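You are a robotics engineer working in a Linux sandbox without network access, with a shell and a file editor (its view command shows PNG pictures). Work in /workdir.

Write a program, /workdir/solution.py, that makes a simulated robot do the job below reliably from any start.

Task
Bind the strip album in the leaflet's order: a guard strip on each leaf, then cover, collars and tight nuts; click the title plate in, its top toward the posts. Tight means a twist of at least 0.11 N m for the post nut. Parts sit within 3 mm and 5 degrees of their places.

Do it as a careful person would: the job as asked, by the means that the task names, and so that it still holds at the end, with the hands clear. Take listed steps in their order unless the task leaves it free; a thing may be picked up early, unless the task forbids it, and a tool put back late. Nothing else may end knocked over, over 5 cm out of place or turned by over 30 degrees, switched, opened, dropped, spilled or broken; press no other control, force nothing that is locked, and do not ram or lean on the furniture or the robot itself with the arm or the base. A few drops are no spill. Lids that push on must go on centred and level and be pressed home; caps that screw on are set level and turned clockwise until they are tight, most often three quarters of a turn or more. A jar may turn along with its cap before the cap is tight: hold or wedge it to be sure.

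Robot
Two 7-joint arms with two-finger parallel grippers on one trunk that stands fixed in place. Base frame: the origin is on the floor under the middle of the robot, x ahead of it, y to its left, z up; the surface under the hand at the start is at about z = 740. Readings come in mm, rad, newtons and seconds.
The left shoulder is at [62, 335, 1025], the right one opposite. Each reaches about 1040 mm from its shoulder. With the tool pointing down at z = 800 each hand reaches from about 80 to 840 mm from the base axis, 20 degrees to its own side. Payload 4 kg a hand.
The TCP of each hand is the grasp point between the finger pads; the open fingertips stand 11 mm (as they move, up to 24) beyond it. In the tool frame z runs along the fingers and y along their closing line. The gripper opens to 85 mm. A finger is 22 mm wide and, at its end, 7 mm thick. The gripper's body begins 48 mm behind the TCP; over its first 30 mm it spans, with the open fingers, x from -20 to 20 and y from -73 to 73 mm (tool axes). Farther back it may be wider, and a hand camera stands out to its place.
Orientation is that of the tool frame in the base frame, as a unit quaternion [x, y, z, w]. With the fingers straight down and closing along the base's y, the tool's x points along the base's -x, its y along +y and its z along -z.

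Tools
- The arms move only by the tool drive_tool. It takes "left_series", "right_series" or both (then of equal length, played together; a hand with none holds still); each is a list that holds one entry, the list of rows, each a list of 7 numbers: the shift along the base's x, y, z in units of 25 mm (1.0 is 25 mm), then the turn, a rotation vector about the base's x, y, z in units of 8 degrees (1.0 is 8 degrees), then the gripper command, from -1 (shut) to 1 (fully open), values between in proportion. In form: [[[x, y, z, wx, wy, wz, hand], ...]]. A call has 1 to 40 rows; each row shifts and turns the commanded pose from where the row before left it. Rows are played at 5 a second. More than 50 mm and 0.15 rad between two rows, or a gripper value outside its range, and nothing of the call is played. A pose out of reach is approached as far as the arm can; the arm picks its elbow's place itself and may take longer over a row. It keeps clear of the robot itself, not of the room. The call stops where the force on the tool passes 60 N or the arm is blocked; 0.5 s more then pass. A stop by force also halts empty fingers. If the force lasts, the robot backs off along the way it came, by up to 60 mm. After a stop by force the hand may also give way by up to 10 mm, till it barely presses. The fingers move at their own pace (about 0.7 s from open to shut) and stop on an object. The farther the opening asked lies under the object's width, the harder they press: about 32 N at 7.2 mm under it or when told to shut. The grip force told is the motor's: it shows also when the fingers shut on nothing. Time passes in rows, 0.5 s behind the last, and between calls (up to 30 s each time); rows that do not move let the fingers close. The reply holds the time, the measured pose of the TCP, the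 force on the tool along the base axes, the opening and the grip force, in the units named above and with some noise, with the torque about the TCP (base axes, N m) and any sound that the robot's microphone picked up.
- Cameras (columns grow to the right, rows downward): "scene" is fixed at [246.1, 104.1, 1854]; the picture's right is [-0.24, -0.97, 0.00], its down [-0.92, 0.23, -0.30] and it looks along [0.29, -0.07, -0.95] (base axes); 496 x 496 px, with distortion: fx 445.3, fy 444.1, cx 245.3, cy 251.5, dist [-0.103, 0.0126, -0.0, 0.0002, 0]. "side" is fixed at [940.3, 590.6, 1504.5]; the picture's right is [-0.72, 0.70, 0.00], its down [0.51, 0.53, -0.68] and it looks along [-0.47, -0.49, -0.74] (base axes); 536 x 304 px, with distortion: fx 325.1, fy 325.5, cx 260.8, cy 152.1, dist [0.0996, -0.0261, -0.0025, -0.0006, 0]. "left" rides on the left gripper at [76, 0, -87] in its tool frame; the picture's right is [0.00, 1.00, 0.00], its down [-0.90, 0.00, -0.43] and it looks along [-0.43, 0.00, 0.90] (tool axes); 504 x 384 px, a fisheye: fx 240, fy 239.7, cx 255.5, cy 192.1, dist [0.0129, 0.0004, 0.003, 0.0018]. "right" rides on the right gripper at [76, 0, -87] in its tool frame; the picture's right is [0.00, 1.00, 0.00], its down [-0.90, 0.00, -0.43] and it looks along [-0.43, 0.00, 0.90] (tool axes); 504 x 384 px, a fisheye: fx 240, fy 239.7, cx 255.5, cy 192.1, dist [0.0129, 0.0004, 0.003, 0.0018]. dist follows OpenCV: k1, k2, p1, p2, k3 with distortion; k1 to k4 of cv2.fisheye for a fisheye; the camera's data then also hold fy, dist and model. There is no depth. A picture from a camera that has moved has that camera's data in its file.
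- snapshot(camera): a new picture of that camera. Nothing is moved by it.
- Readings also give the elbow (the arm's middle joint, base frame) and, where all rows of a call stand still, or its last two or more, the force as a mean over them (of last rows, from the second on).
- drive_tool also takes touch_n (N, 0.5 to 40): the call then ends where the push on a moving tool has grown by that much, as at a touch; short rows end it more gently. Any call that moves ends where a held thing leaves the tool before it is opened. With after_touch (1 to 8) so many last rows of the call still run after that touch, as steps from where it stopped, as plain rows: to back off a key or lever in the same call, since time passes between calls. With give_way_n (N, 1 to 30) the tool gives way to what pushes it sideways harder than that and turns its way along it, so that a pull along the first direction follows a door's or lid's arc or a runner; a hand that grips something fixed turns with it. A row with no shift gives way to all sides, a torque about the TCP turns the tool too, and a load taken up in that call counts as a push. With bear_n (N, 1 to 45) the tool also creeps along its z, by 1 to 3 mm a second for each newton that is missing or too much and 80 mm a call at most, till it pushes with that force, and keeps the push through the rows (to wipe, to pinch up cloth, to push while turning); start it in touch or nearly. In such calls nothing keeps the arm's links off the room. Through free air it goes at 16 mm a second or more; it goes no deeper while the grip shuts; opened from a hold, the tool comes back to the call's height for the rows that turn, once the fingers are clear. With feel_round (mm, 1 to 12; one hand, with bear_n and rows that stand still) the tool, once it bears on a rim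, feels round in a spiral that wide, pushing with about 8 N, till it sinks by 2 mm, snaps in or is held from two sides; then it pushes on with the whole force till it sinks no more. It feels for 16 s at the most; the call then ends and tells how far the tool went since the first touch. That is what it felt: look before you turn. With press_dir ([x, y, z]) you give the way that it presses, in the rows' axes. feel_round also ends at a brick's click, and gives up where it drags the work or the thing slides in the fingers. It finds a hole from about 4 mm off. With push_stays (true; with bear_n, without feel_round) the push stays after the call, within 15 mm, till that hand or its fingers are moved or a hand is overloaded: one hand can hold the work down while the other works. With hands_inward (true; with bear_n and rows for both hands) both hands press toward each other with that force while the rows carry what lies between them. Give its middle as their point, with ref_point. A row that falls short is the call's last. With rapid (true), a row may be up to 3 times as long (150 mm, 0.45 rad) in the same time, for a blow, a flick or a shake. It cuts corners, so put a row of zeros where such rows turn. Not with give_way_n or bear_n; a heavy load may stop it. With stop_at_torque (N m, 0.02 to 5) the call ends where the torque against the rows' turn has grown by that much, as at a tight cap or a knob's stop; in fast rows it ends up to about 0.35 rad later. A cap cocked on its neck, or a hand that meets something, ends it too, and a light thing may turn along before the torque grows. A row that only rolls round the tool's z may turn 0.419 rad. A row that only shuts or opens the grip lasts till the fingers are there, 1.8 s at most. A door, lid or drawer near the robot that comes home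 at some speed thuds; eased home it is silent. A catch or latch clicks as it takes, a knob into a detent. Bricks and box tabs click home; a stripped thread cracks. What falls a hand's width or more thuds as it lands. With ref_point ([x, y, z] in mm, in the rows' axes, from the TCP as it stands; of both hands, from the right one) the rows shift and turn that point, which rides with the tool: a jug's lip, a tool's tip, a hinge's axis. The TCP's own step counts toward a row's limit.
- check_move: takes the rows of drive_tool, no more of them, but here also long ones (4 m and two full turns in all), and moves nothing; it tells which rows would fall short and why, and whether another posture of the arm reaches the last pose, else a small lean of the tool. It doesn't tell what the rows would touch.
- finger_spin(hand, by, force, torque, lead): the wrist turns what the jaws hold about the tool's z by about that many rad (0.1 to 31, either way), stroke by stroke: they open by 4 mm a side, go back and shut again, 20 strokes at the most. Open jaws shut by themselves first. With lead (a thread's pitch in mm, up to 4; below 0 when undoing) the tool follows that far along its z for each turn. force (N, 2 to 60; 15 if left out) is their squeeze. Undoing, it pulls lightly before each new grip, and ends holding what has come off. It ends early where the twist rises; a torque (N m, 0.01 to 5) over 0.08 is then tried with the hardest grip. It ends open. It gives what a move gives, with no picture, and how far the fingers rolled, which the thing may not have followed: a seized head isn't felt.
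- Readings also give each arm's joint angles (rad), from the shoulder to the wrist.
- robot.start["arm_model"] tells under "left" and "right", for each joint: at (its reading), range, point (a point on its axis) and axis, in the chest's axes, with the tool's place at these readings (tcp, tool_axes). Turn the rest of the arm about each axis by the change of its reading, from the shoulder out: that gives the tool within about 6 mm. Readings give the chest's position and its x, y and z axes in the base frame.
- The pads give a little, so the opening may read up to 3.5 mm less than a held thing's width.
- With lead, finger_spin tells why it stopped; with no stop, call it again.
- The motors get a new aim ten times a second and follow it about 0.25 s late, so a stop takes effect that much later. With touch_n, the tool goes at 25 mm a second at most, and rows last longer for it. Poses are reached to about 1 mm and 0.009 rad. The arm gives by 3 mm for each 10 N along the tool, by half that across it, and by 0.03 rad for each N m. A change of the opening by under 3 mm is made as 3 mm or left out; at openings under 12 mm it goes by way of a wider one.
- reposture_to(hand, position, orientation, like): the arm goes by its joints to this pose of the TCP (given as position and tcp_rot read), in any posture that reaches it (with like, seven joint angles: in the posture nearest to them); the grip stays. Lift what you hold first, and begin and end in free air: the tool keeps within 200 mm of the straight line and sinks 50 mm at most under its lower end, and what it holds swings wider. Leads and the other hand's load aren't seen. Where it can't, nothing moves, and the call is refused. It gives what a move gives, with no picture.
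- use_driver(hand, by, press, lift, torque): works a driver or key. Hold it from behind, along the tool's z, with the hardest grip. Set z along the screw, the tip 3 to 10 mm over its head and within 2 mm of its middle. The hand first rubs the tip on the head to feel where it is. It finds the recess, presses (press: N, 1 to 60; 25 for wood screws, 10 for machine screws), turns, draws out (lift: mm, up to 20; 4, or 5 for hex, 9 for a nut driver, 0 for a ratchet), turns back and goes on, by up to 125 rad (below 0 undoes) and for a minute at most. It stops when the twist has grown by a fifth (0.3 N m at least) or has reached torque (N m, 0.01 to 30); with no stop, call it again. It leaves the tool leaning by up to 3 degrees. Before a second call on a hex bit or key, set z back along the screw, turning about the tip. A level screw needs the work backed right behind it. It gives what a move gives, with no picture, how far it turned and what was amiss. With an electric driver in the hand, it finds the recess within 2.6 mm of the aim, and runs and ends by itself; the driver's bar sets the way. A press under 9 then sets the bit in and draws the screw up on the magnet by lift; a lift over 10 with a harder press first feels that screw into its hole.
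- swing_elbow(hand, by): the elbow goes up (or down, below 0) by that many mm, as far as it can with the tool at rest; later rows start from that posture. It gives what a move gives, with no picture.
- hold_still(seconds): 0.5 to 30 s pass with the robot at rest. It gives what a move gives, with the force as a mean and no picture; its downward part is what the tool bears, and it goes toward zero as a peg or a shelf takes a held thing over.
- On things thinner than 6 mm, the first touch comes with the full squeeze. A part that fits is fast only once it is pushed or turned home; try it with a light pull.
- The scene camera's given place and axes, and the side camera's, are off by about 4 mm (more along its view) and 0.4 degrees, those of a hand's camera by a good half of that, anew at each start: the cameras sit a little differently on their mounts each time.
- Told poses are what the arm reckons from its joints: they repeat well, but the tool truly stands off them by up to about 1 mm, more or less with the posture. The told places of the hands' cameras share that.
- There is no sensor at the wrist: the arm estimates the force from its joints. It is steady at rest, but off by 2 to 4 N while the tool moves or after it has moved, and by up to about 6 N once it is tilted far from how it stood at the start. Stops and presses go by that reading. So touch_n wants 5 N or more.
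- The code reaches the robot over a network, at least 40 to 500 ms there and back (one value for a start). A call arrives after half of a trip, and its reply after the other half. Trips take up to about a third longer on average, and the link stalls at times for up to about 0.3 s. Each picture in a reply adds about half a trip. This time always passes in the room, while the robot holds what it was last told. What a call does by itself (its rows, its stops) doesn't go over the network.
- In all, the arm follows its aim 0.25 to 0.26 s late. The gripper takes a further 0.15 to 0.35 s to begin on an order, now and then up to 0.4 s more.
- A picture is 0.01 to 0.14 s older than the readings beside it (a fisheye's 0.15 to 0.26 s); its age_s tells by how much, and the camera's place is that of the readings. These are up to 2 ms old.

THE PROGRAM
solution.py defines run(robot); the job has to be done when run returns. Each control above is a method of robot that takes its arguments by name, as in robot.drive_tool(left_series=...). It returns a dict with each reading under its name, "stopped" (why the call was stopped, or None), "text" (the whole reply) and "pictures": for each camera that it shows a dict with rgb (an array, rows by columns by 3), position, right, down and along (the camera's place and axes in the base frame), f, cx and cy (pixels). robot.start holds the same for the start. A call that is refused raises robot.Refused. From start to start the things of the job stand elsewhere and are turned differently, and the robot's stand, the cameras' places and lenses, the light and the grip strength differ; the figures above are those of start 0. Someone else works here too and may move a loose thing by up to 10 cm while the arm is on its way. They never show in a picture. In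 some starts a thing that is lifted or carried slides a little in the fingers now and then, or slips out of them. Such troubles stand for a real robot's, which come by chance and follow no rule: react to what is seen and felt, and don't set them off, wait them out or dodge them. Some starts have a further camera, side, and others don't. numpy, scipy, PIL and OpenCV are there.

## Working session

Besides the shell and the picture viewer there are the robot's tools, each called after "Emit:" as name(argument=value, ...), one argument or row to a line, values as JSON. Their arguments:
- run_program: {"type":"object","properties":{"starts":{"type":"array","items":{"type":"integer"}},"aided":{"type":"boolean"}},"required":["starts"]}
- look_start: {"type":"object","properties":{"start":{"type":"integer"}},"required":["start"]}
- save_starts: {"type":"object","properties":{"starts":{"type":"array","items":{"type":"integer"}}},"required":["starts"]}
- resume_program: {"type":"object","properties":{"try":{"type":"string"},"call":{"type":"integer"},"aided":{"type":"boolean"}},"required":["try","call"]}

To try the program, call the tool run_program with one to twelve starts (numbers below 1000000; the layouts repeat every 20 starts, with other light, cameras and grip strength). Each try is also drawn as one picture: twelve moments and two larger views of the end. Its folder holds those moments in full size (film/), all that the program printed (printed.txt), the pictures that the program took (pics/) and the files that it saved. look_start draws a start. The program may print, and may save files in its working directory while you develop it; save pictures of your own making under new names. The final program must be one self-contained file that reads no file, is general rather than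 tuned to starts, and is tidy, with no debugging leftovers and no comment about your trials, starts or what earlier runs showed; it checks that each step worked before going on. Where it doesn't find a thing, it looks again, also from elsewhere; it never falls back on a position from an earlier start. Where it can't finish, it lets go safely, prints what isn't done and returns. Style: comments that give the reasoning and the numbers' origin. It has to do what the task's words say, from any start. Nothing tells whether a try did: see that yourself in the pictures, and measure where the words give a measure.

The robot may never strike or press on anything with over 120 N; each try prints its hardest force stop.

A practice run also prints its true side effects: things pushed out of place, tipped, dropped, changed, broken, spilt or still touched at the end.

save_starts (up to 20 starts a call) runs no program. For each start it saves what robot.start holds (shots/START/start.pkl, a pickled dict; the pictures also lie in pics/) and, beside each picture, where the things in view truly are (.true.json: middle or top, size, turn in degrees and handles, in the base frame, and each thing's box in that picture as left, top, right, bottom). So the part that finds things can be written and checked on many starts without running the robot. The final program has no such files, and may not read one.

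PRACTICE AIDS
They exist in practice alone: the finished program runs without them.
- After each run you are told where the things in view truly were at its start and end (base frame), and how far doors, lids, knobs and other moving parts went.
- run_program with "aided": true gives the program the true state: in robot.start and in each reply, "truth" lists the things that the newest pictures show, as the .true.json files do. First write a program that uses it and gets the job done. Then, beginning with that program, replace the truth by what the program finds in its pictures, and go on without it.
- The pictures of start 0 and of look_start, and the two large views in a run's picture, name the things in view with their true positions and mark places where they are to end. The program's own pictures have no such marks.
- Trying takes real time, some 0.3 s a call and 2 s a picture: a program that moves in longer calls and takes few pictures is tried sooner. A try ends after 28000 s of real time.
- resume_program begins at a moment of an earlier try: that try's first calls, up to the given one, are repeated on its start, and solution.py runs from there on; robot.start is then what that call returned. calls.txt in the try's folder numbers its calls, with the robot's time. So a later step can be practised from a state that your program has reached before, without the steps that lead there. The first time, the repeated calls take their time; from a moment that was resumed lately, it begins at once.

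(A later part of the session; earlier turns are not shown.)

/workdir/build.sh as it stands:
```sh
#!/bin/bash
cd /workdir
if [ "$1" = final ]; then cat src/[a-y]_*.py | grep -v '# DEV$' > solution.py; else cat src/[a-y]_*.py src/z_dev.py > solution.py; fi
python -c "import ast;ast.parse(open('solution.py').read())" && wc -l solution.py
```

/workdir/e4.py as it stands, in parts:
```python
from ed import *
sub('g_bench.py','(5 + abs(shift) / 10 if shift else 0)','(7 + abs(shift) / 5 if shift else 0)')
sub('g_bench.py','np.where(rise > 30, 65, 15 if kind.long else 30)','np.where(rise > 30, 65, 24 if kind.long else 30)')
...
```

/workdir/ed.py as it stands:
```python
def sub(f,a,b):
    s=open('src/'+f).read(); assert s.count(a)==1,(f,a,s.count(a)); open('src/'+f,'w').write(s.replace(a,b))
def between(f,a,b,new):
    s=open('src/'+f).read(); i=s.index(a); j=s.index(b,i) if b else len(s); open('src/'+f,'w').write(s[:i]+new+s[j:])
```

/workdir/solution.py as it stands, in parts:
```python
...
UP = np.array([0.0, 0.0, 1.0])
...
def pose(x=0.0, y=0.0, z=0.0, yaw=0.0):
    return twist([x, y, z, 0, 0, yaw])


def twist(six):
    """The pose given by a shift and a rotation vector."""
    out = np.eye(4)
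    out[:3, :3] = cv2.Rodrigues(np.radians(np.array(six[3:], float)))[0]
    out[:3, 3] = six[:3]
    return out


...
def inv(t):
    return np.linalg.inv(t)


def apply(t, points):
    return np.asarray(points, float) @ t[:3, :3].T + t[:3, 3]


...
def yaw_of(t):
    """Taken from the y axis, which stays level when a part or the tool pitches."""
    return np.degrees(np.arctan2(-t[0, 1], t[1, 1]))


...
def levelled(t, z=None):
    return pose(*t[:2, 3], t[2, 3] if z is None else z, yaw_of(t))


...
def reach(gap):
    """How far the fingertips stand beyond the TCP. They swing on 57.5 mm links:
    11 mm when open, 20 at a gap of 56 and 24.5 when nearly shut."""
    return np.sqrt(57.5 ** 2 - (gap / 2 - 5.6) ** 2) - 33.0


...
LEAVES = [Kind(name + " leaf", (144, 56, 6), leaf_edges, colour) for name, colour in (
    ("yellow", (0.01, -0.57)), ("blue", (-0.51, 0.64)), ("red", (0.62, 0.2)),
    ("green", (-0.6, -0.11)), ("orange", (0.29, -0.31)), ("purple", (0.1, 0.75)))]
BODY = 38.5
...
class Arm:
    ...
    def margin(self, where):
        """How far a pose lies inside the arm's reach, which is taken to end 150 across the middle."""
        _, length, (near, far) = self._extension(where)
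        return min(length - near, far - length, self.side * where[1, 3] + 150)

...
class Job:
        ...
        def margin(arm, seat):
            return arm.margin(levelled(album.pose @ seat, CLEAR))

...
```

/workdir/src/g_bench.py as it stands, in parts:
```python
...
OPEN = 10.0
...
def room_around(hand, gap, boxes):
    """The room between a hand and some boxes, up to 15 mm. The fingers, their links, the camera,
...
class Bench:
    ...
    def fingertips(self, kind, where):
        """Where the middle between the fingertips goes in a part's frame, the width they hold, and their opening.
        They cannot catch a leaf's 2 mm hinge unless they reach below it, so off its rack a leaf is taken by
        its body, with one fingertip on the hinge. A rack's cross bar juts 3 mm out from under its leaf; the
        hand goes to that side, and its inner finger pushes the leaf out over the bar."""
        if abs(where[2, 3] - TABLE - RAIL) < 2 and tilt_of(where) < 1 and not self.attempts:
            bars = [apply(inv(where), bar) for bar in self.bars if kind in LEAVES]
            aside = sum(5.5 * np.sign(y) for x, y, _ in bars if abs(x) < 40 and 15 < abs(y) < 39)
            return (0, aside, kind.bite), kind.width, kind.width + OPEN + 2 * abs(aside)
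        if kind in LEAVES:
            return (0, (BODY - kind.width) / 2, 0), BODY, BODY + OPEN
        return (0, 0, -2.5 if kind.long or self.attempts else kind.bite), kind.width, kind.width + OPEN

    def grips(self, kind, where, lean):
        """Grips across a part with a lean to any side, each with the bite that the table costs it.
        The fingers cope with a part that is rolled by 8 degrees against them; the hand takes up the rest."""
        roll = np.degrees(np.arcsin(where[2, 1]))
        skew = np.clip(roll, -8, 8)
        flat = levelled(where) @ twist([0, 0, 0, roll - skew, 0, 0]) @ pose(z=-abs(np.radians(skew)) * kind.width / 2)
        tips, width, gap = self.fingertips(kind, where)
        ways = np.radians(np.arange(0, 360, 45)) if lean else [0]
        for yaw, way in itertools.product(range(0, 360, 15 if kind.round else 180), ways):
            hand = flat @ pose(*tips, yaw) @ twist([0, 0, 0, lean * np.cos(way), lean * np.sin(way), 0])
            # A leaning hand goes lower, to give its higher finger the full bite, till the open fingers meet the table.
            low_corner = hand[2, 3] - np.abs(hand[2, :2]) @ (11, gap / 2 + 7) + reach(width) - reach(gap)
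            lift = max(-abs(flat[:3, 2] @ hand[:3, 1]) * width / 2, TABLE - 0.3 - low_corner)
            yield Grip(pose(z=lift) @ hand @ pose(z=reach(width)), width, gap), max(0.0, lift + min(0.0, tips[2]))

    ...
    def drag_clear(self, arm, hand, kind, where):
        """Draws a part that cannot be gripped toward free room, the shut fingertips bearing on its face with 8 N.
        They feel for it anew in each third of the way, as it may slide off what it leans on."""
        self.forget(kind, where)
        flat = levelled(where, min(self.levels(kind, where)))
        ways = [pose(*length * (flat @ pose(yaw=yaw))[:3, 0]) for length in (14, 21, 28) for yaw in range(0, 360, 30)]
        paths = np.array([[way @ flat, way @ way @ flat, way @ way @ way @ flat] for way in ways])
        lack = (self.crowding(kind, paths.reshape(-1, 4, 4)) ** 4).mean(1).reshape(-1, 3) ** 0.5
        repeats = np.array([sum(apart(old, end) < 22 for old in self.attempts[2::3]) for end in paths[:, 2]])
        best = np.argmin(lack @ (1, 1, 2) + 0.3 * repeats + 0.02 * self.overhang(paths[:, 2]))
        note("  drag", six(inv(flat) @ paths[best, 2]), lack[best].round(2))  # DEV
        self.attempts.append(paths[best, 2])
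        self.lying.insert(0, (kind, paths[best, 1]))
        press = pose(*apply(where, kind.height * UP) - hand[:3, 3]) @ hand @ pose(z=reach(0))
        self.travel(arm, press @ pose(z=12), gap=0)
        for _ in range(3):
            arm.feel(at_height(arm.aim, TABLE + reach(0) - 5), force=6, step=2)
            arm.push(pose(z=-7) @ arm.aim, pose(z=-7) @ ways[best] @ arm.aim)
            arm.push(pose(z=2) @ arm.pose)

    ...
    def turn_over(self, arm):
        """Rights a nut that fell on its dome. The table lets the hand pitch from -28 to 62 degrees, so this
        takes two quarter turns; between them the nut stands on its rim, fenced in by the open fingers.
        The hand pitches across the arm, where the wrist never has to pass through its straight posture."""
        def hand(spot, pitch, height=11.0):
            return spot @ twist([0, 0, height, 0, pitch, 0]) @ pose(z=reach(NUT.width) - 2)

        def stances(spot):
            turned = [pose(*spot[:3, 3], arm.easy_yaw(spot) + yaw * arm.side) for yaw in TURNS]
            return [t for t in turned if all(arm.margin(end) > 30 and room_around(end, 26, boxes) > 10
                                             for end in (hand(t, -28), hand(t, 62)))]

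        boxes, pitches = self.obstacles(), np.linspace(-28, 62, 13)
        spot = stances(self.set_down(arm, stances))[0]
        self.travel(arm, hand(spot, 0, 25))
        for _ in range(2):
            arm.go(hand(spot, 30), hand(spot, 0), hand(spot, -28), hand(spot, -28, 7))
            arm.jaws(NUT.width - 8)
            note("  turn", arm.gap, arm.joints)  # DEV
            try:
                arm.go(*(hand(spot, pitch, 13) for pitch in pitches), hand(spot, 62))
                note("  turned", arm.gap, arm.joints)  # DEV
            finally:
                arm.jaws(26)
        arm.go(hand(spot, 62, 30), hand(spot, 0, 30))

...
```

```bash
cd /workdir && python - <<'E'
from ed import *
between('g_bench.py','''        The hand pitches across the arm, where''','''        def hand(spot, pitch''','''        The hand pitches toward its shoulder over the middle of the table, which keeps the elbow up and in front."""
''')
sub('g_bench.py','''for yaw in TURNS]
            return [t for t in turned if all(arm.margin(end) > 30 and room_around(end, 26, boxes) > 10
                                             for end in (hand(t, -28), hand(t, 62)))]''','''for yaw in (0, -25, 25, -45)]
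            return [t for t in turned if abs(t[1, 3]) < 300 and all(
                arm.margin(end) > 20 and room_around(end, 26, boxes) > 8 for end in (hand(t, -28), hand(t, 62)))]''')
sub('g_bench.py','''        if kind in LEAVES:
            return (0, (BODY - kind.width) / 2, 0), BODY, BODY + OPEN''','''        if kind in LEAVES and (self.attempts or where[2, 1] < 0.08):
            return (0, (BODY - kind.width) / 2, 0), BODY, BODY + OPEN''')
sub('g_bench.py','''        They cannot catch a leaf's 2 mm hinge unless they reach below it, so off its rack a leaf is taken by
        its body, with one fingertip on the hinge. A rack's''','''        They cannot catch a leaf's 2 mm hinge unless they reach below it; where they cannot, a leaf is taken by
        its body, with one fingertip on the hinge. A rack's''')
sub('g_bench.py','''        The fingers cope with a part that is rolled by 8 degrees against them; the hand takes up the rest."""
        roll = np.degrees(np.arcsin(where[2, 1]))
        skew = np.clip(roll, -8, 8)
        flat = levelled(where) @ twist([0, 0, 0, roll - skew, 0, 0]) @ pose(z=-abs(np.radians(skew)) * kind.width / 2)
        tips, width, gap = self.fingertips(kind, where)
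''','''        The fingers cope with a part that is rolled by 8 degrees against them, unless that lifts a hinge
        against a fingertip; the hand takes up the rest."""
        tips, width, gap = self.fingertips(kind, where)
        roll = np.degrees(np.arcsin(where[2, 1]))
        skew = np.clip(roll, -8, 8 if width == kind.width else 2)
        flat = levelled(where) @ twist([0, 0, 0, roll - skew, 0, 0]) @ pose(z=-abs(np.radians(skew)) * kind.width / 2)
''')
sub('g_bench.py','''        press = pose(*apply(where, kind.height * UP) - hand[:3, 3]) @ hand @ pose(z=reach(0))
''','''        press = where @ pose(0, 0, kind.height + reach(0), yaw_of(inv(where) @ hand))
''')
E
sed -n '/def turn_over/,/def stretch/p' src/g_bench.py; cp -r src src_035; ./build.sh final; grep -n "note(\|R\.\|fmt(\|six(" solution.py
```

```text
    def turn_over(self, arm):
        """Rights a nut that fell on its dome. The table lets the hand pitch from -28 to 62 degrees, so this
        takes two quarter turns; between them the nut stands on its rim, fenced in by the open fingers.
        The hand pitches toward its shoulder over the middle of the table, which keeps the elbow up and in front."""
        def hand(spot, pitch, height=11.0):
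            return spot @ twist([0, 0, height, 0, pitch, 0]) @ pose(z=reach(NUT.width) - 2)

        def stances(spot):
            turned = [pose(*spot[:3, 3], arm.easy_yaw(spot) + yaw * arm.side) for yaw in (0, -25, 25, -45)]
            return [t for t in turned if abs(t[1, 3]) < 300 and all(
                arm.margin(end) > 20 and room_around(end, 26, boxes) > 8 for end in (hand(t, -28), hand(t, 62)))]

        boxes, pitches = self.obstacles(), np.linspace(-28, 62, 13)
        spot = stances(self.set_down(arm, stances))[0]
        self.travel(arm, hand(spot, 0, 25))
        for _ in range(2):
            arm.go(hand(spot, 30), hand(spot, 0), hand(spot, -28), hand(spot, -28, 7))
            arm.jaws(NUT.width - 8)
            note("  turn", arm.gap, arm.joints)  # DEV
            try:
                arm.go(*(hand(spot, pitch, 13) for pitch in pitches), hand(spot, 62))
                note("  turned", arm.gap, arm.joints)  # DEV
            finally:
                arm.jaws(26)
        arm.go(hand(spot, 62, 30), hand(spot, 0, 30))

    def stretch(self):
1783 solution.py
```

```bash
cd /workdir && ./build.sh; cat st.py | head -40; cat q.py | head -30
```

```text
1860 solution.py
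import glob,re,sys,numpy as np
from collections import defaultdict
np.set_printoptions(suppress=True,linewidth=200,precision=2)
D=defaultdict(list)
for f in sorted(glob.glob(f'runs/{sys.argv[1]}_start*/dev.txt')):
    kind=''
    for l in open(f):
        w=l.split()
        if w[2]=='==': kind=w[-2]
        nums=lambda s:[float(x) for x in re.findall(r'-?\d+\.?\d*',s)]
        if w[2]=='load':
            v=nums(l.split('load')[1]); D['load '+kind].append(v[:7])
            if max(map(abs,v[:3]))>1.5 or max(map(abs,v[3:6]))>2.2 or v[6]<0.68: print(f[9:-8],kind,l.strip())
        if w[2]=='rise': v=nums(l.split('rise')[1]); D['rise '+kind].append(v[:3]+v[6:7])
        if w[2]=='track': v=nums(l.split('track')[1]); D['track '+kind].append([v[i] for i in (6,7,11,12)]) if len(v)>12 else D['track '+kind].append([v[i] for i in (0,1,5,6)])
        if w[2]=='entered': D['entered '+kind].append(nums(w[3]))
        if w[2]=='feel' and kind=='plate' and 'True' in l: D['feel plate'].append(nums(l.split('feel')[1])[2:3])
for k,v in sorted(D.items()):
    v=np.array(v); print(k,len(v),'mean',v.mean(0),'sd',v.std(0),'min',v.min(0)[-1]) if k!='feel plate' else print(k,np.sort(v.ravel()))
import glob,sys,re
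for f in sorted(glob.glob(f'runs/{sys.argv[1]}_start*/dev.txt')):
    out=''
    for l in open(f):
        w=l.split()
        if w[2]=='==' and 'nut' in l: out+='\n'+f[9:-8]+' @'+w[0]
        if w[2]=='rise' and w[3]=='nut': out+=' r'+w[6]
        if w[2]=='quarter': out+=(' | ' if w[3]=='0' else ' ')+w[4]
        if w[2]=='track' and out:
            v=[float(x) for x in re.findall(r'-?\d+\.?\d*',l.split('track')[1])]
            if abs(v[5])>2: out+=' (turn %.0f)'%v[5]
    if out: print(out)
```

Emit:
run_program(
  starts=[200,201,202,203,204,205,206,207,208,209,210,211],
)

```text
start 200: the program ran to its end; ended at 1174 s after 585 calls; force stops 0; side effects: none; picture: runs/035_start200/film.png
truly, at the start (base frame, mm): album back board middle [584.0, -2.0, 773.0], turned -173.0 degrees; yellow album leaf middle [595.0, -171.0, 753.0], turned -75.0 degrees; guard strip middle [416.0, 369.0, 752.0], turned -90.0 degrees; blue album leaf middle [431.0, 165.0, 753.0], turned -97.0 degrees; guard strip middle [461.0, 368.0, 752.0], turned -90.0 degrees; red album leaf middle [511.0, -194.0, 753.0], turned -75.0 degrees; guard strip middle [506.0, 368.0, 752.0], turned -90.0 degrees; green album leaf middle [604.0, 143.0, 753.0], turned -97.0 degrees; guard strip middle [551.0, 368.0, 752.0], turned -90.0 degrees; orange album leaf middle [427.0, -216.0, 753.0], turned -75.0 degrees; guard strip middle [596.0, 368.0, 752.0], turned -90.0 degrees; purple album leaf middle [517.0, 154.0, 753.0], turned -97.0 degrees; guard strip middle [641.0, 367.0, 752.0], turned -90.0 degrees; album cover middle [483.0, -409.0, 753.0], turned -117.0 degrees; post collar middle [682.0, -136.0, 743.0], turned 67.0 degrees; post collar middle [674.0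, 175.0, 743.0], turned -48.0 degrees
truly, at the end (base frame, mm): album back board middle [600.0, -15.0, 773.0], turned 164.0 degrees; yellow album leaf middle [599.0, -15.0, 751.0], turned 164.0 degrees; guard strip middle [594.0, -34.0, 758.0], turned 164.0 degrees; blue album leaf middle [599.0, -15.0, 757.0], turned 165.0 degrees; guard strip middle [594.0, -34.0, 764.0], turned 164.0 degrees; red album leaf middle [600.0, -15.0, 763.0], turned 164.0 degrees; guard strip middle [594.0, -34.0, 752.0], turned 164.0 degrees; green album leaf middle [600.0, -16.0, 769.0], turned 164.0 degrees; guard strip middle [594.0, -35.0, 776.0], turned 164.0 degrees; orange album leaf middle [600.0, -15.0, 775.0], turned 164.0 degrees; guard strip middle [594.0, -35.0, 770.0], turned 164.0 degrees; purple album leaf middle [600.0, -16.0, 781.0], turned 164.0 degrees; guard strip middle [594.0, -35.0, 782.0], turned 164.0 degrees; album cover middle [600.0, -16.0, 788.0], turned 164.0 degrees; post collar middle [643.0, -49.0, 794.0], turned 123.0 degrees; post collar middle [547.0, -21.0, 794.0], turned -157.0 degrees
DONE

start 201: the program ran to its end; ended at 1089 s after 538 calls; force stops 0; side effects: none; picture: runs/035_start201/film.png
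truly, at the start (base frame, mm): album back board middle [490.0, -70.0, 773.0], turned -119.0 degrees; yellow album leaf middle [684.0, -258.0, 753.0], turned -89.0 degrees; guard strip middle [449.0, 303.0, 752.0], turned -90.0 degrees; blue album leaf middle [502.0, 124.0, 753.0], turned -104.0 degrees; guard strip middle [494.0, 303.0, 752.0], turned -90.0 degrees; red album leaf middle [597.0, -261.0, 753.0], turned -89.0 degrees; guard strip middle [539.0, 303.0, 752.0], turned -90.0 degrees; green album leaf middle [671.0, 83.0, 753.0], turned -104.0 degrees; guard strip middle [584.0, 303.0, 752.0], turned -90.0 degrees; orange album leaf middle [510.0, -263.0, 753.0], turned -89.0 degrees; guard strip middle [629.0, 303.0, 752.0], turned -90.0 degrees; purple album leaf middle [586.0, 103.0, 753.0], turned -104.0 degrees; guard strip middle [674.0, 303.0, 752.0], turned -90.0 degrees; album cover middle [498.0, -459.0, 753.0], turned -105.0 degrees; post collar middle [353.0, 279.0, 743.0], turned -127.0 degrees; post collar middle [639.0, -25.0, 743.0], turned -99.0 degrees
truly, at the end (base frame, mm): album back board middle [494.0, -73.0, 773.0], turned -121.0 degrees; yellow album leaf middle [493.0, -73.0, 751.0], turned -122.0 degrees; guard strip middle [510.0, -83.0, 776.0], turned -121.0 degrees; blue album leaf middle [494.0, -73.0, 757.0], turned -122.0 degrees; guard strip middle [510.0, -83.0, 752.0], turned -122.0 degrees; red album leaf middle [493.0, -73.0, 763.0], turned -121.0 degrees; guard strip middle [510.0, -83.0, 764.0], turned -121.0 degrees; green album leaf middle [493.0, -72.0, 769.0], turned -121.0 degrees; guard strip middle [510.0, -83.0, 758.0], turned -122.0 degrees; orange album leaf middle [493.0, -73.0, 775.0], turned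 -121.0 degrees; guard strip middle [510.0, -83.0, 770.0], turned -121.0 degrees; purple album leaf middle [493.0, -73.0, 781.0], turned -121.0 degrees; guard strip middle [511.0, -84.0, 782.0], turned -121.0 degrees; album cover middle [493.0, -73.0, 788.0], turned -121.0 degrees; post collar middle [485.0, -125.0, 794.0], turned -120.0 degrees; title plate middle [486.0, -69.0, 792.0], turned -121.0 degrees
DONE

start 202: the program ran to its end; ended at 1178 s after 551 calls; force stops 0; side effects: none; picture: runs/035_start202/film.png
truly, at the start (base frame, mm): album back board middle [576.0, -25.0, 773.0], turned 178.0 degrees; yellow album leaf middle [593.0, -153.0, 753.0], turned -89.0 degrees; guard strip middle [410.0, 420.0, 752.0], turned -87.0 degrees; blue album leaf middle [483.0, 124.0, 753.0], turned -91.0 degrees; guard strip middle [455.0, 422.0, 752.0], turned -87.0 degrees; red album leaf middle [506.0, -155.0, 753.0], turned -89.0 degrees; guard strip middle [500.0, 425.0, 752.0], turned -87.0 degrees; green album leaf middle [657.0, 122.0, 753.0], turned -91.0 degrees; guard strip middle [545.0, 427.0, 752.0], turned -87.0 degrees; orange album leaf middle [419.0, -156.0, 753.0], turned -89.0 degrees; guard strip middle [590.0, 429.0, 752.0], turned -87.0 degrees; purple album leaf middle [570.0, 123.0, 753.0], turned -91.0 degrees; guard strip middle [634.0, 431.0, 752.0], turned -87.0 degrees; album cover middle [563.0, -373.0, 753.0], turned -78.0 degrees; post collar middle [449.0, 284.0, 743.0], turned 10.0 degrees; post collar middle [470.0, 5.0, 743.0], turned 28.0 degrees
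truly, at the end (base frame, mm): album back board middle [578.0, -12.0, 773.0], turned 164.0 degrees; yellow album leaf middle [578.0, -12.0, 751.0], turned 164.0 degrees; guard strip middle [573.0, -32.0, 776.0], turned 164.0 degrees; blue album leaf middle [578.0, -12.0, 757.0], turned 164.0 degrees; guard strip middle [573.0, -31.0, 782.0], turned 164.0 degrees; red album leaf middle [578.0, -12.0, 763.0], turned 164.0 degrees; guard strip middle [572.0, -32.0, 770.0], turned 164.0 degrees; green album leaf middle [578.0, -12.0, 769.0], turned 164.0 degrees; guard strip middle [572.0, -32.0, 764.0], turned 164.0 degrees; orange album leaf middle [578.0, -12.0, 775.0], turned 164.0 degrees; guard strip middle [572.0, -31.0, 752.0], turned 164.0 degrees; purple album leaf middle [578.0, -12.0, 781.0], turned 164.0 degrees; guard strip middle [572.0, -31.0, 758.0], turned 164.0 degrees; album cover middle [577.0, -12.0, 788.0], turned 163.0 degrees; post collar middle [524.0, -17.0, 794.0], turned -98.0 degrees; post collar middle [620.0, -45.0, 794.0], turned -53.0 degrees
DONE

start 203: the program ran to its end; ended at 1210 s after 573 calls; force stops 0; side effects: none; picture: runs/035_start203/film.png
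truly, at the start (base frame, mm): album back board middle [475.0, -8.0, 773.0], turned -88.0 degrees; yellow album leaf middle [520.0, -202.0, 753.0], turned -93.0 degrees; guard strip middle [276.0, 360.0, 752.0], turned -96.0 degrees; blue album leaf middle [342.0, 158.0, 753.0], turned -86.0 degrees; guard strip middle [321.0, 355.0, 752.0], turned -96.0 degrees; red album leaf middle [433.0, -198.0, 753.0], turned -93.0 degrees; guard strip middle [366.0, 351.0, 752.0], turned -96.0 degrees; green album leaf middle [516.0, 172.0, 753.0], turned -86.0 degrees; guard strip middle [411.0, 346.0, 752.0], turned -96.0 degrees; orange album leaf middle [346.0, -194.0, 753.0], turned -93.0 degrees; guard strip middle [455.0, 342.0, 752.0], turned -96.0 degrees; purple album leaf middle [429.0, 165.0, 753.0], turned -86.0 degrees; guard strip middle [500.0, 338.0, 752.0], turned -96.0 degrees; album cover middle [613.0, -330.0, 753.0], turned -90.0 degrees; post collar middle [286.0, -179.0, 743.0], turned -173.0 degrees; post collar middle [263.0, -303.0, 743.0], turned -43.0 degrees
truly, at the end (base frame, mm): album back board middle [478.0, -7.0, 773.0], turned -91.0 degrees; yellow album leaf middle [478.0, -7.0, 751.0], turned -91.0 degrees; guard strip middle [498.0, -7.0, 782.0], turned 89.0 degrees; blue album leaf middle [478.0, -8.0, 757.0], turned -91.0 degrees; guard strip middle [498.0, -8.0, 776.0], turned 89.0 degrees; red album leaf middle [478.0, -8.0, 763.0], turned -91.0 degrees; guard strip middle [498.0, -8.0, 770.0], turned 89.0 degrees; green album leaf middle [478.0, -8.0, 769.0], turned -91.0 degrees; guard strip middle [498.0, -8.0, 764.0], turned 89.0 degrees; orange album leaf middle [478.0, -7.0, 775.0], turned -91.0 degrees; guard strip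 middle [498.0, -8.0, 758.0], turned 89.0 degrees; purple album leaf middle [478.0, -7.0, 781.0], turned -91.0 degrees; guard strip middle [497.0, -8.0, 752.0], turned 89.0 degrees; album cover middle [478.0, -7.0, 788.0], turned -91.0 degrees; post collar middle [497.0, -58.0, 794.0], turned 151.0 degrees; post collar middle [499.0, 42.0, 794.0], turned -59.0 degrees
DONE

start 204: the program ran to its end; ended at 1304 s after 554 calls; force stops 0; side effects: none; picture: runs/035_start204/film.png
truly, at the start (base frame, mm): album back board middle [534.0, 25.0, 773.0], turned -105.0 degrees; yellow album leaf middle [513.0, -155.0, 753.0], turned -99.0 degrees; guard strip middle [370.0, 399.0, 752.0], turned -90.0 degrees; blue album leaf middle [393.0, 205.0, 753.0], turned -87.0 degrees; guard strip middle [415.0, 399.0, 752.0], turned -90.0 degrees; red album leaf middle [427.0, -142.0, 753.0], turned -99.0 degrees; guard strip middle [460.0, 399.0, 752.0], turned -90.0 degrees; green album leaf middle [567.0, 214.0, 753.0], turned -87.0 degrees; guard strip middle [505.0, 399.0, 752.0], turned -90.0 degrees; orange album leaf middle [341.0, -129.0, 753.0], turned -99.0 degrees; guard strip middle [550.0, 399.0, 752.0], turned -90.0 degrees; purple album leaf middle [480.0, 209.0, 753.0], turned -87.0 degrees; guard strip middle [595.0, 399.0, 752.0], turned -90.0 degrees; album cover middle [642.0, -377.0, 753.0], turned -114.0 degrees; post collar middle [624.0, 33.0, 743.0], turned 175.0 degrees; post collar middle [374.0, 47.0, 743.0], turned 146.0 degrees
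truly, at the end (base frame, mm): album back board middle [531.0, 21.0, 773.0], turned -108.0 degrees; yellow album leaf middle [531.0, 21.0, 751.0], turned -109.0 degrees; guard strip middle [550.0, 15.0, 776.0], turned -108.0 degrees; blue album leaf middle [531.0, 21.0, 757.0], turned -108.0 degrees; guard strip middle [550.0, 15.0, 782.0], turned -108.0 degrees; red album leaf middle [530.0, 21.0, 763.0], turned -108.0 degrees; guard strip middle [549.0, 15.0, 764.0], turned -108.0 degrees; green album leaf middle [531.0, 21.0, 769.0], turned -109.0 degrees; guard strip middle [549.0, 15.0, 758.0], turned -108.0 degrees; orange album leaf middle [531.0, 21.0, 775.0], turned -108.0 degrees; guard strip middle [550.0, 15.0, 752.0], turned -109.0 degrees; purple album leaf middle [531.0, 21.0, 781.0], turned -108.0 degrees; guard strip middle [549.0, 15.0, 770.0], turned -109.0 degrees; album cover middle [531.0, 21.0, 788.0], turned -108.0 degrees; post collar middle [534.0, -32.0, 794.0], turned -137.0 degrees; title plate middle [523.0, 24.0, 792.0], turned -108.0 degrees
Once more: the yellow leaf is not in the fingers.
DONE

start 205: the program ran to its end; ended at 1337 s after 556 calls; force stops 0; side effects: none; picture: runs/035_start205/film.png
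truly, at the start (base frame, mm): album back board middle [440.0, 29.0, 773.0], turned -92.0 degrees; yellow album leaf middle [460.0, -138.0, 753.0], turned -85.0 degrees; guard strip middle [404.0, 427.0, 752.0], turned -99.0 degrees; blue album leaf middle [301.0, 219.0, 753.0], turned -94.0 degrees; guard strip middle [448.0, 420.0, 752.0], turned -99.0 degrees; red album leaf middle [374.0, -144.0, 753.0], turned -85.0 degrees; guard strip middle [492.0, 413.0, 752.0], turned -99.0 degrees; green album leaf middle [475.0, 208.0, 753.0], turned -94.0 degrees; guard strip middle [537.0, 405.0, 752.0], turned -99.0 degrees; orange album leaf middle [287.0, -151.0, 753.0], turned -85.0 degrees; guard strip middle [581.0, 398.0, 752.0], turned -99.0 degrees; purple album leaf middle [388.0, 214.0, 753.0], turned -94.0 degrees; guard strip middle [626.0, 390.0, 752.0], turned -99.0 degrees; album cover middle [527.0, -376.0, 753.0], turned -104.0 degrees; post collar middle [500.0, 143.0, 743.0], turned 128.0 degrees; post collar middle [379.0, 13.0, 743.0], turned -112.0 degrees
truly, at the end (base frame, mm): album back board middle [446.0, 23.0, 773.0], turned -112.0 degrees; yellow album leaf middle [446.0, 23.0, 751.0], turned -112.0 degrees; guard strip middle [464.0, 16.0, 776.0], turned 68.0 degrees; blue album leaf middle [446.0, 23.0, 757.0], turned -112.0 degrees; guard strip middle [464.0, 15.0, 758.0], turned 68.0 degrees; red album leaf middle [446.0, 23.0, 763.0], turned -112.0 degrees; guard strip middle [464.0, 16.0, 752.0], turned 68.0 degrees; green album leaf middle [446.0, 22.0, 769.0], turned -112.0 degrees; guard strip middle [464.0, 15.0, 764.0], turned 68.0 degrees; orange album leaf middle [446.0, 23.0, 775.0], turned -112.0 degrees; guard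 strip middle [464.0, 15.0, 770.0], turned 68.0 degrees; purple album leaf middle [446.0, 23.0, 781.0], turned -112.0 degrees; guard strip middle [465.0, 15.0, 782.0], turned 68.0 degrees; album cover middle [446.0, 23.0, 788.0], turned -112.0 degrees; post collar middle [483.0, 61.0, 794.0], turned 158.0 degrees; post collar middle [446.0, -31.0, 794.0], turned 49.0 degrees
DONE

start 206: the program ran to its end; ended at 1131 s after 538 calls; force stops 0; side effects: none; picture: runs/035_start206/film.png
truly, at the start (base frame, mm): album back board middle [603.0, 26.0, 773.0], turned 77.0 degrees; yellow album leaf middle [645.0, -158.0, 753.0], turned -89.0 degrees; guard strip middle [509.0, 419.0, 752.0], turned -100.0 degrees; blue album leaf middle [501.0, 201.0, 753.0], turned -91.0 degrees; guard strip middle [553.0, 412.0, 752.0], turned -100.0 degrees; red album leaf middle [558.0, -160.0, 753.0], turned -89.0 degrees; guard strip middle [598.0, 404.0, 752.0], turned -100.0 degrees; green album leaf middle [675.0, 198.0, 753.0], turned -91.0 degrees; guard strip middle [642.0, 396.0, 752.0], turned -100.0 degrees; orange album leaf middle [471.0, -161.0, 753.0], turned -89.0 degrees; guard strip middle [686.0, 389.0, 752.0], turned -100.0 degrees; purple album leaf middle [588.0, 200.0, 753.0], turned -91.0 degrees; guard strip middle [731.0, 381.0, 752.0], turned -100.0 degrees; album cover middle [743.0, -349.0, 753.0], turned -117.0 degrees; post collar middle [585.0, -261.0, 743.0], turned -155.0 degrees; post collar middle [435.0, 202.0, 743.0], turned -135.0 degrees
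truly, at the end (base frame, mm): album back board middle [603.0, 24.0, 773.0], turned 76.0 degrees; yellow album leaf middle [603.0, 24.0, 751.0], turned 76.0 degrees; guard strip middle [584.0, 29.0, 782.0], turned -104.0 degrees; blue album leaf middle [603.0, 24.0, 757.0], turned 76.0 degrees; guard strip middle [584.0, 29.0, 752.0], turned -104.0 degrees; red album leaf middle [604.0, 24.0, 763.0], turned 75.0 degrees; guard strip middle [584.0, 29.0, 770.0], turned -104.0 degrees; green album leaf middle [603.0, 24.0, 769.0], turned 75.0 degrees; guard strip middle [584.0, 29.0, 758.0], turned -104.0 degrees; orange album leaf middle [603.0, 25.0, 775.0], turned 76.0 degrees; guard strip middle [584.0, 29.0, 776.0], turned -104.0 degrees; purple album leaf middle [603.0, 24.0, 781.0], turned 76.0 degrees; guard strip middle [584.0, 29.0, 764.0], turned -104.0 degrees; album cover middle [604.0, 25.0, 788.0], turned 76.0 degrees; post collar middle [572.0, -20.0, 794.0], turned -179.0 degrees; post collar middle [596.0, 77.0, 794.0], turned -121.0 degrees
DONE

start 207: the program ran to its end; ended at 1056 s after 544 calls; force stops 0; side effects: none; picture: runs/035_start207/film.png
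truly, at the start (base frame, mm): album back board middle [488.0, 12.0, 773.0], turned -86.0 degrees; yellow album leaf middle [571.0, -163.0, 753.0], turned -85.0 degrees; guard strip middle [404.0, 367.0, 752.0], turned -76.0 degrees; blue album leaf middle [336.0, 187.0, 753.0], turned -82.0 degrees; guard strip middle [448.0, 378.0, 752.0], turned -76.0 degrees; red album leaf middle [484.0, -170.0, 753.0], turned -85.0 degrees; guard strip middle [492.0, 388.0, 752.0], turned -76.0 degrees; green album leaf middle [508.0, 211.0, 753.0], turned -82.0 degrees; guard strip middle [536.0, 399.0, 752.0], turned -76.0 degrees; orange album leaf middle [398.0, -178.0, 753.0], turned -85.0 degrees; guard strip middle [579.0, 410.0, 752.0], turned -76.0 degrees; purple album leaf middle [422.0, 199.0, 753.0], turned -82.0 degrees; guard strip middle [623.0, 420.0, 752.0], turned -76.0 degrees; album cover middle [566.0, -357.0, 753.0], turned -62.0 degrees; post collar middle [568.0, 78.0, 743.0], turned -11.0 degrees; post collar middle [398.0, 25.0, 743.0], turned 30.0 degrees
truly, at the end (base frame, mm): album back board middle [487.0, 12.0, 773.0], turned -91.0 degrees; yellow album leaf middle [488.0, 12.0, 751.0], turned -91.0 degrees; guard strip middle [507.0, 11.0, 752.0], turned -91.0 degrees; blue album leaf middle [487.0, 12.0, 757.0], turned -90.0 degrees; guard strip middle [507.0, 12.0, 770.0], turned -90.0 degrees; red album leaf middle [487.0, 12.0, 763.0], turned -90.0 degrees; guard strip middle [507.0, 12.0, 758.0], turned -90.0 degrees; green album leaf middle [487.0, 12.0, 769.0], turned -90.0 degrees; guard strip middle [507.0, 12.0, 776.0], turned -90.0 degrees; orange album leaf middle [487.0, 12.0, 775.0], turned -90.0 degrees; guard strip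 middle [507.0, 12.0, 764.0], turned -90.0 degrees; purple album leaf middle [487.0, 12.0, 781.0], turned -91.0 degrees; guard strip middle [507.0, 11.0, 782.0], turned -91.0 degrees; album cover middle [487.0, 11.0, 788.0], turned -90.0 degrees; post collar middle [507.0, -38.0, 794.0], turned 5.0 degrees; post collar middle [508.0, 61.0, 794.0], turned 87.0 degrees
DONE

start 208: the program ran to its end; ended at 1145 s after 556 calls; force stops 0; side effects: none; picture: runs/035_start208/film.png
truly, at the start (base frame, mm): album back board middle [566.0, 11.0, 773.0], turned -19.0 degrees; yellow album leaf middle [600.0, -134.0, 753.0], turned -79.0 degrees; guard strip middle [421.0, 395.0, 752.0], turned -82.0 degrees; blue album leaf middle [495.0, 198.0, 753.0], turned -93.0 degrees; guard strip middle [466.0, 401.0, 752.0], turned -82.0 degrees; red album leaf middle [514.0, -151.0, 753.0], turned -79.0 degrees; guard strip middle [510.0, 407.0, 752.0], turned -82.0 degrees; green album leaf middle [669.0, 190.0, 753.0], turned -93.0 degrees; guard strip middle [555.0, 414.0, 752.0], turned -82.0 degrees; orange album leaf middle [429.0, -168.0, 753.0], turned -79.0 degrees; guard strip middle [600.0, 420.0, 752.0], turned -82.0 degrees; purple album leaf middle [582.0, 194.0, 753.0], turned -93.0 degrees; guard strip middle [644.0, 426.0, 752.0], turned -82.0 degrees; album cover middle [772.0, -294.0, 753.0], turned -99.0 degrees; post collar middle [582.0, 100.0, 743.0], turned 121.0 degrees; post collar middle [415.0, 4.0, 743.0], turned -52.0 degrees
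truly, at the end (base frame, mm): album back board middle [562.0, -1.0, 773.0], turned -36.0 degrees; yellow album leaf middle [562.0, -1.0, 751.0], turned -36.0 degrees; guard strip middle [573.0, 15.0, 752.0], turned -36.0 degrees; blue album leaf middle [561.0, -1.0, 757.0], turned -36.0 degrees; guard strip middle [573.0, 15.0, 764.0], turned -36.0 degrees; red album leaf middle [561.0, -1.0, 763.0], turned -36.0 degrees; guard strip middle [573.0, 15.0, 758.0], turned -36.0 degrees; green album leaf middle [562.0, -1.0, 769.0], turned -36.0 degrees; guard strip middle [573.0, 15.0, 770.0], turned -36.0 degrees; orange album leaf middle [562.0, -1.0, 775.0], turned -36.0 degrees; guard strip middle [573.0, 15.0, 776.0], turned -36.0 degrees; purple album leaf middle [562.0, -1.0, 781.0], turned -36.0 degrees; guard strip middle [574.0, 15.0, 782.0], turned -36.0 degrees; album cover middle [562.0, -1.0, 788.0], turned -36.0 degrees; post collar middle [614.0, -15.0, 794.0], turned 68.0 degrees; post collar middle [534.0, 44.0, 794.0], turned -100.0 degrees
DONE

start 209: the program ran to its end; ended at 1115 s after 543 calls; force stops 0; side effects: none; picture: runs/035_start209/film.png
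truly, at the start (base frame, mm): album back board middle [466.0, 61.0, 773.0], turned -94.0 degrees; yellow album leaf middle [566.0, -108.0, 753.0], turned -86.0 degrees; guard strip middle [323.0, 468.0, 752.0], turned -90.0 degrees; blue album leaf middle [417.0, 263.0, 753.0], turned -93.0 degrees; guard strip middle [368.0, 468.0, 752.0], turned -90.0 degrees; red album leaf middle [479.0, -114.0, 753.0], turned -86.0 degrees; guard strip middle [413.0, 469.0, 752.0], turned -90.0 degrees; green album leaf middle [591.0, 255.0, 753.0], turned -93.0 degrees; guard strip middle [458.0, 469.0, 752.0], turned -90.0 degrees; orange album leaf middle [393.0, -120.0, 753.0], turned -86.0 degrees; guard strip middle [503.0, 469.0, 752.0], turned -90.0 degrees; purple album leaf middle [504.0, 259.0, 753.0], turned -93.0 degrees; guard strip middle [548.0, 469.0, 752.0], turned -90.0 degrees; album cover middle [546.0, -298.0, 753.0], turned -104.0 degrees; post collar middle [325.0, 153.0, 743.0], turned 120.0 degrees; post collar middle [355.0, 34.0, 743.0], turned 171.0 degrees
truly, at the end (base frame, mm): album back board middle [465.0, 59.0, 773.0], turned -99.0 degrees; yellow album leaf middle [465.0, 58.0, 751.0], turned -99.0 degrees; guard strip middle [485.0, 55.0, 752.0], turned -99.0 degrees; blue album leaf middle [465.0, 58.0, 757.0], turned -99.0 degrees; guard strip middle [485.0, 56.0, 770.0], turned -99.0 degrees; red album leaf middle [465.0, 59.0, 763.0], turned -99.0 degrees; guard strip middle [485.0, 56.0, 782.0], turned -99.0 degrees; green album leaf middle [465.0, 59.0, 769.0], turned -99.0 degrees; guard strip middle [485.0, 56.0, 776.0], turned -99.0 degrees; orange album leaf middle [465.0, 59.0, 775.0], turned -99.0 degrees; guard strip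 middle [485.0, 55.0, 764.0], turned -99.0 degrees; purple album leaf middle [465.0, 59.0, 781.0], turned -99.0 degrees; guard strip middle [485.0, 55.0, 758.0], turned -99.0 degrees; album cover middle [465.0, 59.0, 788.0], turned -99.0 degrees; post collar middle [493.0, 105.0, 794.0], turned 142.0 degrees; post collar middle [477.0, 7.0, 794.0], turned -126.0 degrees
DONE

start 210: the program ran to its end; ended at 1109 s after 554 calls; force stops 0; side effects: none; picture: runs/035_start210/film.png
truly, at the start (base frame, mm): album back board middle [455.0, 30.0, 773.0], turned -90.0 degrees; yellow album leaf middle [506.0, -139.0, 753.0], turned -81.0 degrees; guard strip middle [251.0, 414.0, 752.0], turned -89.0 degrees; blue album leaf middle [290.0, 225.0, 753.0], turned -99.0 degrees; guard strip middle [296.0, 414.0, 752.0], turned -89.0 degrees; red album leaf middle [420.0, -152.0, 753.0], turned -81.0 degrees; guard strip middle [341.0, 415.0, 752.0], turned -89.0 degrees; green album leaf middle [462.0, 197.0, 753.0], turned -99.0 degrees; guard strip middle [386.0, 416.0, 752.0], turned -89.0 degrees; orange album leaf middle [334.0, -165.0, 753.0], turned -81.0 degrees; guard strip middle [431.0, 417.0, 752.0], turned -89.0 degrees; purple album leaf middle [376.0, 211.0, 753.0], turned -99.0 degrees; guard strip middle [476.0, 418.0, 752.0], turned -89.0 degrees; album cover middle [470.0, -349.0, 753.0], turned -107.0 degrees; post collar middle [307.0, -12.0, 743.0], turned -109.0 degrees; post collar middle [263.0, -175.0, 743.0], turned 111.0 degrees
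truly, at the end (base frame, mm): album back board middle [453.0, 29.0, 773.0], turned -93.0 degrees; yellow album leaf middle [453.0, 29.0, 751.0], turned -94.0 degrees; guard strip middle [473.0, 29.0, 782.0], turned -93.0 degrees; blue album leaf middle [452.0, 29.0, 757.0], turned -93.0 degrees; guard strip middle [472.0, 29.0, 776.0], turned -93.0 degrees; red album leaf middle [452.0, 30.0, 763.0], turned -93.0 degrees; guard strip middle [472.0, 28.0, 758.0], turned -93.0 degrees; green album leaf middle [453.0, 30.0, 769.0], turned -93.0 degrees; guard strip middle [473.0, 29.0, 770.0], turned -93.0 degrees; orange album leaf middle [453.0, 29.0, 775.0], turned -93.0 degrees; guard strip middle [472.0, 29.0, 764.0], turned -93.0 degrees; purple album leaf middle [453.0, 30.0, 781.0], turned -93.0 degrees; guard strip middle [472.0, 28.0, 752.0], turned -94.0 degrees; album cover middle [453.0, 30.0, 788.0], turned -93.0 degrees; post collar middle [476.0, 78.0, 794.0], turned 86.0 degrees; title plate middle [444.0, 30.0, 792.0], turned -93.0 degrees
DONE

start 211: the program ran to its end; ended at 2484 s after 1134 calls; force stops 0; side effects: none; picture: runs/035_start211/film.png
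truly, at the start (base frame, mm): album back board middle [403.0, 18.0, 773.0], turned 92.0 degrees; yellow album leaf middle [616.0, -152.0, 753.0], turned -90.0 degrees; guard strip middle [466.0, 400.0, 752.0], turned -94.0 degrees; blue album leaf middle [440.0, 229.0, 753.0], turned -93.0 degrees; guard strip middle [511.0, 397.0, 752.0], turned -94.0 degrees; red album leaf middle [529.0, -152.0, 753.0], turned -90.0 degrees; guard strip middle [556.0, 394.0, 752.0], turned -94.0 degrees; green album leaf middle [614.0, 220.0, 753.0], turned -93.0 degrees; guard strip middle [601.0, 391.0, 752.0], turned -94.0 degrees; orange album leaf middle [442.0, -153.0, 753.0], turned -90.0 degrees; guard strip middle [646.0, 388.0, 752.0], turned -94.0 degrees; purple album leaf middle [527.0, 224.0, 753.0], turned -93.0 degrees; guard strip middle [691.0, 385.0, 752.0], turned -94.0 degrees; album cover middle [466.0, -360.0, 753.0], turned -104.0 degrees; post collar middle [537.0, 90.0, 743.0], turned 97.0 degrees; post collar middle [615.0, 80.0, 743.0], turned -99.0 degrees
truly, at the end (base frame, mm): album back board middle [438.0, -220.0, 783.0], turned 173.0 degrees; yellow album leaf middle [438.0, -220.0, 761.0], turned 174.0 degrees; guard strip middle [435.0, -240.0, 780.0], turned -6.0 degrees; blue album leaf middle [438.0, -220.0, 767.0], turned 174.0 degrees; guard strip middle [436.0, -240.0, 768.0], turned -6.0 degrees; red album leaf middle [438.0, -220.0, 773.0], turned 174.0 degrees; guard strip middle [436.0, -240.0, 762.0], turned -6.0 degrees; green album leaf middle [438.0, -220.0, 779.0], turned 174.0 degrees; guard strip middle [435.0, -240.0, 774.0], turned -6.0 degrees; orange album leaf middle [437.0, -220.0, 785.0], turned 174.0 degrees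; guard strip middle [435.0, -240.0, 786.0], turned -6.0 degrees; purple album leaf middle [438.0, -220.0, 791.0], turned 174.0 degrees; guard strip middle [435.0, -240.0, 792.0], turned -6.0 degrees; album cover middle [438.0, -220.0, 797.0], turned 173.0 degrees; post collar middle [386.0, -234.0, 804.0], turned -154.0 degrees; post collar middle [485.0, -246.0, 804.0], turned -19.0 degrees
Once more: the nut is not down on its collar.
Once more: no nut is to be seen within reach.
Once more: no nut is to be seen within reach.
Once more: no nut is to be seen within reach.
Once more: no nut is to be seen within reach.
Once more: no nut is to be seen within reach.
Once more: no nut is to be seen within reach.
Once more: the nut has shifted in the fingers.
Once more: no nut is to be seen within reach.
Once more: no nut is to be seen within reach.
Once more: no nut is to be seen within reach.
Stopped: no nut is to be seen within reach. Not done: nut.
```

```bash
cd /workdir; grep -n "TROUBLE\|== nut" runs/035_start211/dev.txt | head -12; python q.py 035
```

```text
345:392 817s == nut 0
378:464 998s == nut 0
424:581 1275s TROUBLE the nut is not down on its collar
425:581 1275s == nut 0
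447:628 1387s TROUBLE no nut is to be seen within reach
448:628 1387s == nut 0
472:678 1512s TROUBLE no nut is to be seen within reach
473:678 1512s == nut 0
502:732 1637s TROUBLE no nut is to be seen within reach
503:732 1637s == nut 0
578:830 1833s TROUBLE no nut is to be seen within reach
579:830 1833s == nut 0

start200 @420 r4.7 | 0.1 0.2 0.3 0.2 | 0.2 0.2 0.3 1.6 | 2.4 | 4.3 (turn 3) r1.4
start200 @511 r4.1 | 0.3 0.6 0.2 0.2 | 0.3 0.2 0.1 2.5 | 3.4 r0.6

start201 @392 (turn -2) r3.9 | 2.3 | 1.5 0.4 0.1 0.3 | 0.7 0.4 1.1 3.5 r-0.3
start201 @463 r4.7 | 0.4 0.3 0.3 0.0 | 0.1 0.3 0.2 2.1 | 4.3 r0.4

start202 @405 r3.6 | 0.7 0.2 0.2 0.2 | 0.1 0.5 0.3 0.7 | 4.0 r0.1
start202 @477 r4.6 | 0.2 0.6 0.2 0.2 | 0.2 0.2 0.3 1.4 | 2.9 (turn -12) r0.2

start203 @418 r4.3 | 1.5 0.4 0.4 0.1 | 0.6 0.6 0.2 0.7 | 4.4 r0.2
start203 @492 r3.3 | 2.1 | 0.5 0.3 0.4 0.2 | 0.2 0.2 1.8 | 4.9 r0.7

start204 @406 r4.4 | 1.3 0.4 0.5 0.2 | 0.7 0.4 0.1 1.1 | 4.6 r-0.2
start204 @478 r3.1 | 1.2 0.5 0.3 0.3 | 0.4 0.3 0.4 1.4 | 4.7 r1.6

start205 @411 r4.1 | 0.6 0.2 0.2 0.3 | 0.2 0.1 0.3 1.8 | 3.9 (turn -13) r-0.1
start205 @481 r4.2 | 0.6 0.3 0.2 0.2 | 0.2 0.0 0.2 2.0 | 4.2 (turn -6) r0.0

start206 @394 r4.0 | 1.2 0.2 0.3 0.3 | 0.3 0.5 0.3 0.9 | 4.5 r0.2
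start206 @466 r4.6 | 0.8 0.0 0.6 -0.1 | 0.1 0.3 0.2 1.3 | 4.1 r0.7

start207 @395 r5.1 | 1.1 0.3 0.4 0.3 | 0.6 0.4 0.3 2.1 | 5.1 r1.7
start207 @467 r4.8 | 1.3 0.4 0.2 0.2 | 0.6 0.4 0.3 1.1 | 4.4 (turn -2) r0.1

start208 @407 r3.7 | 0.2 0.2 0.4 0.1 | 0.2 0.4 0.3 1.7 | 2.7 (turn -18) r-0.7
start208 @480 r4.0 | 0.0 0.3 0.1 0.2 | 0.2 0.0 0.3 2.1 | 3.3 r0.2

start209 @392 r3.8 | 1.5 0.3 0.3 0.1 | 0.7 0.3 0.2 0.8 | 4.8 r-0.6
start209 @464 r2.7 | 1.8 | 0.2 0.3 0.5 0.2 | 0.2 0.2 2.1 | 4.2 (turn -3) r-0.3

start210 @408 r6.7 | 1.7 | 0.6 0.5 0.2 0.3 | 0.4 0.4 1.5 3.2 r2.4
start210 @481 r5.9 | 1.3 0.1 0.6 0.3 | 0.2 0.3 0.4 0.8 | 3.6 r0.8

start211 @392 r5.4 | 0.6 0.1 0.2 0.3 | 0.2 0.0 0.2 0.6 | 2.9 (turn -13) r0.6
start211 @464 r6.0 | 0.2 0.5 0.3 0.2 | 0.3 -0.2 0.2 0.8 | 2.5 | 2.4 | 2.1 | 2.5 | 2.3 | 2.8 r0.0 r-4.4
start211 @581 r10.1 r0.0 r4.7
start211 @628
start211 @678
start211 @732
start211 @830
start211 @882
start211 @932
start211 @961
start211 @1018
start211 @1056
start211 @1095
```

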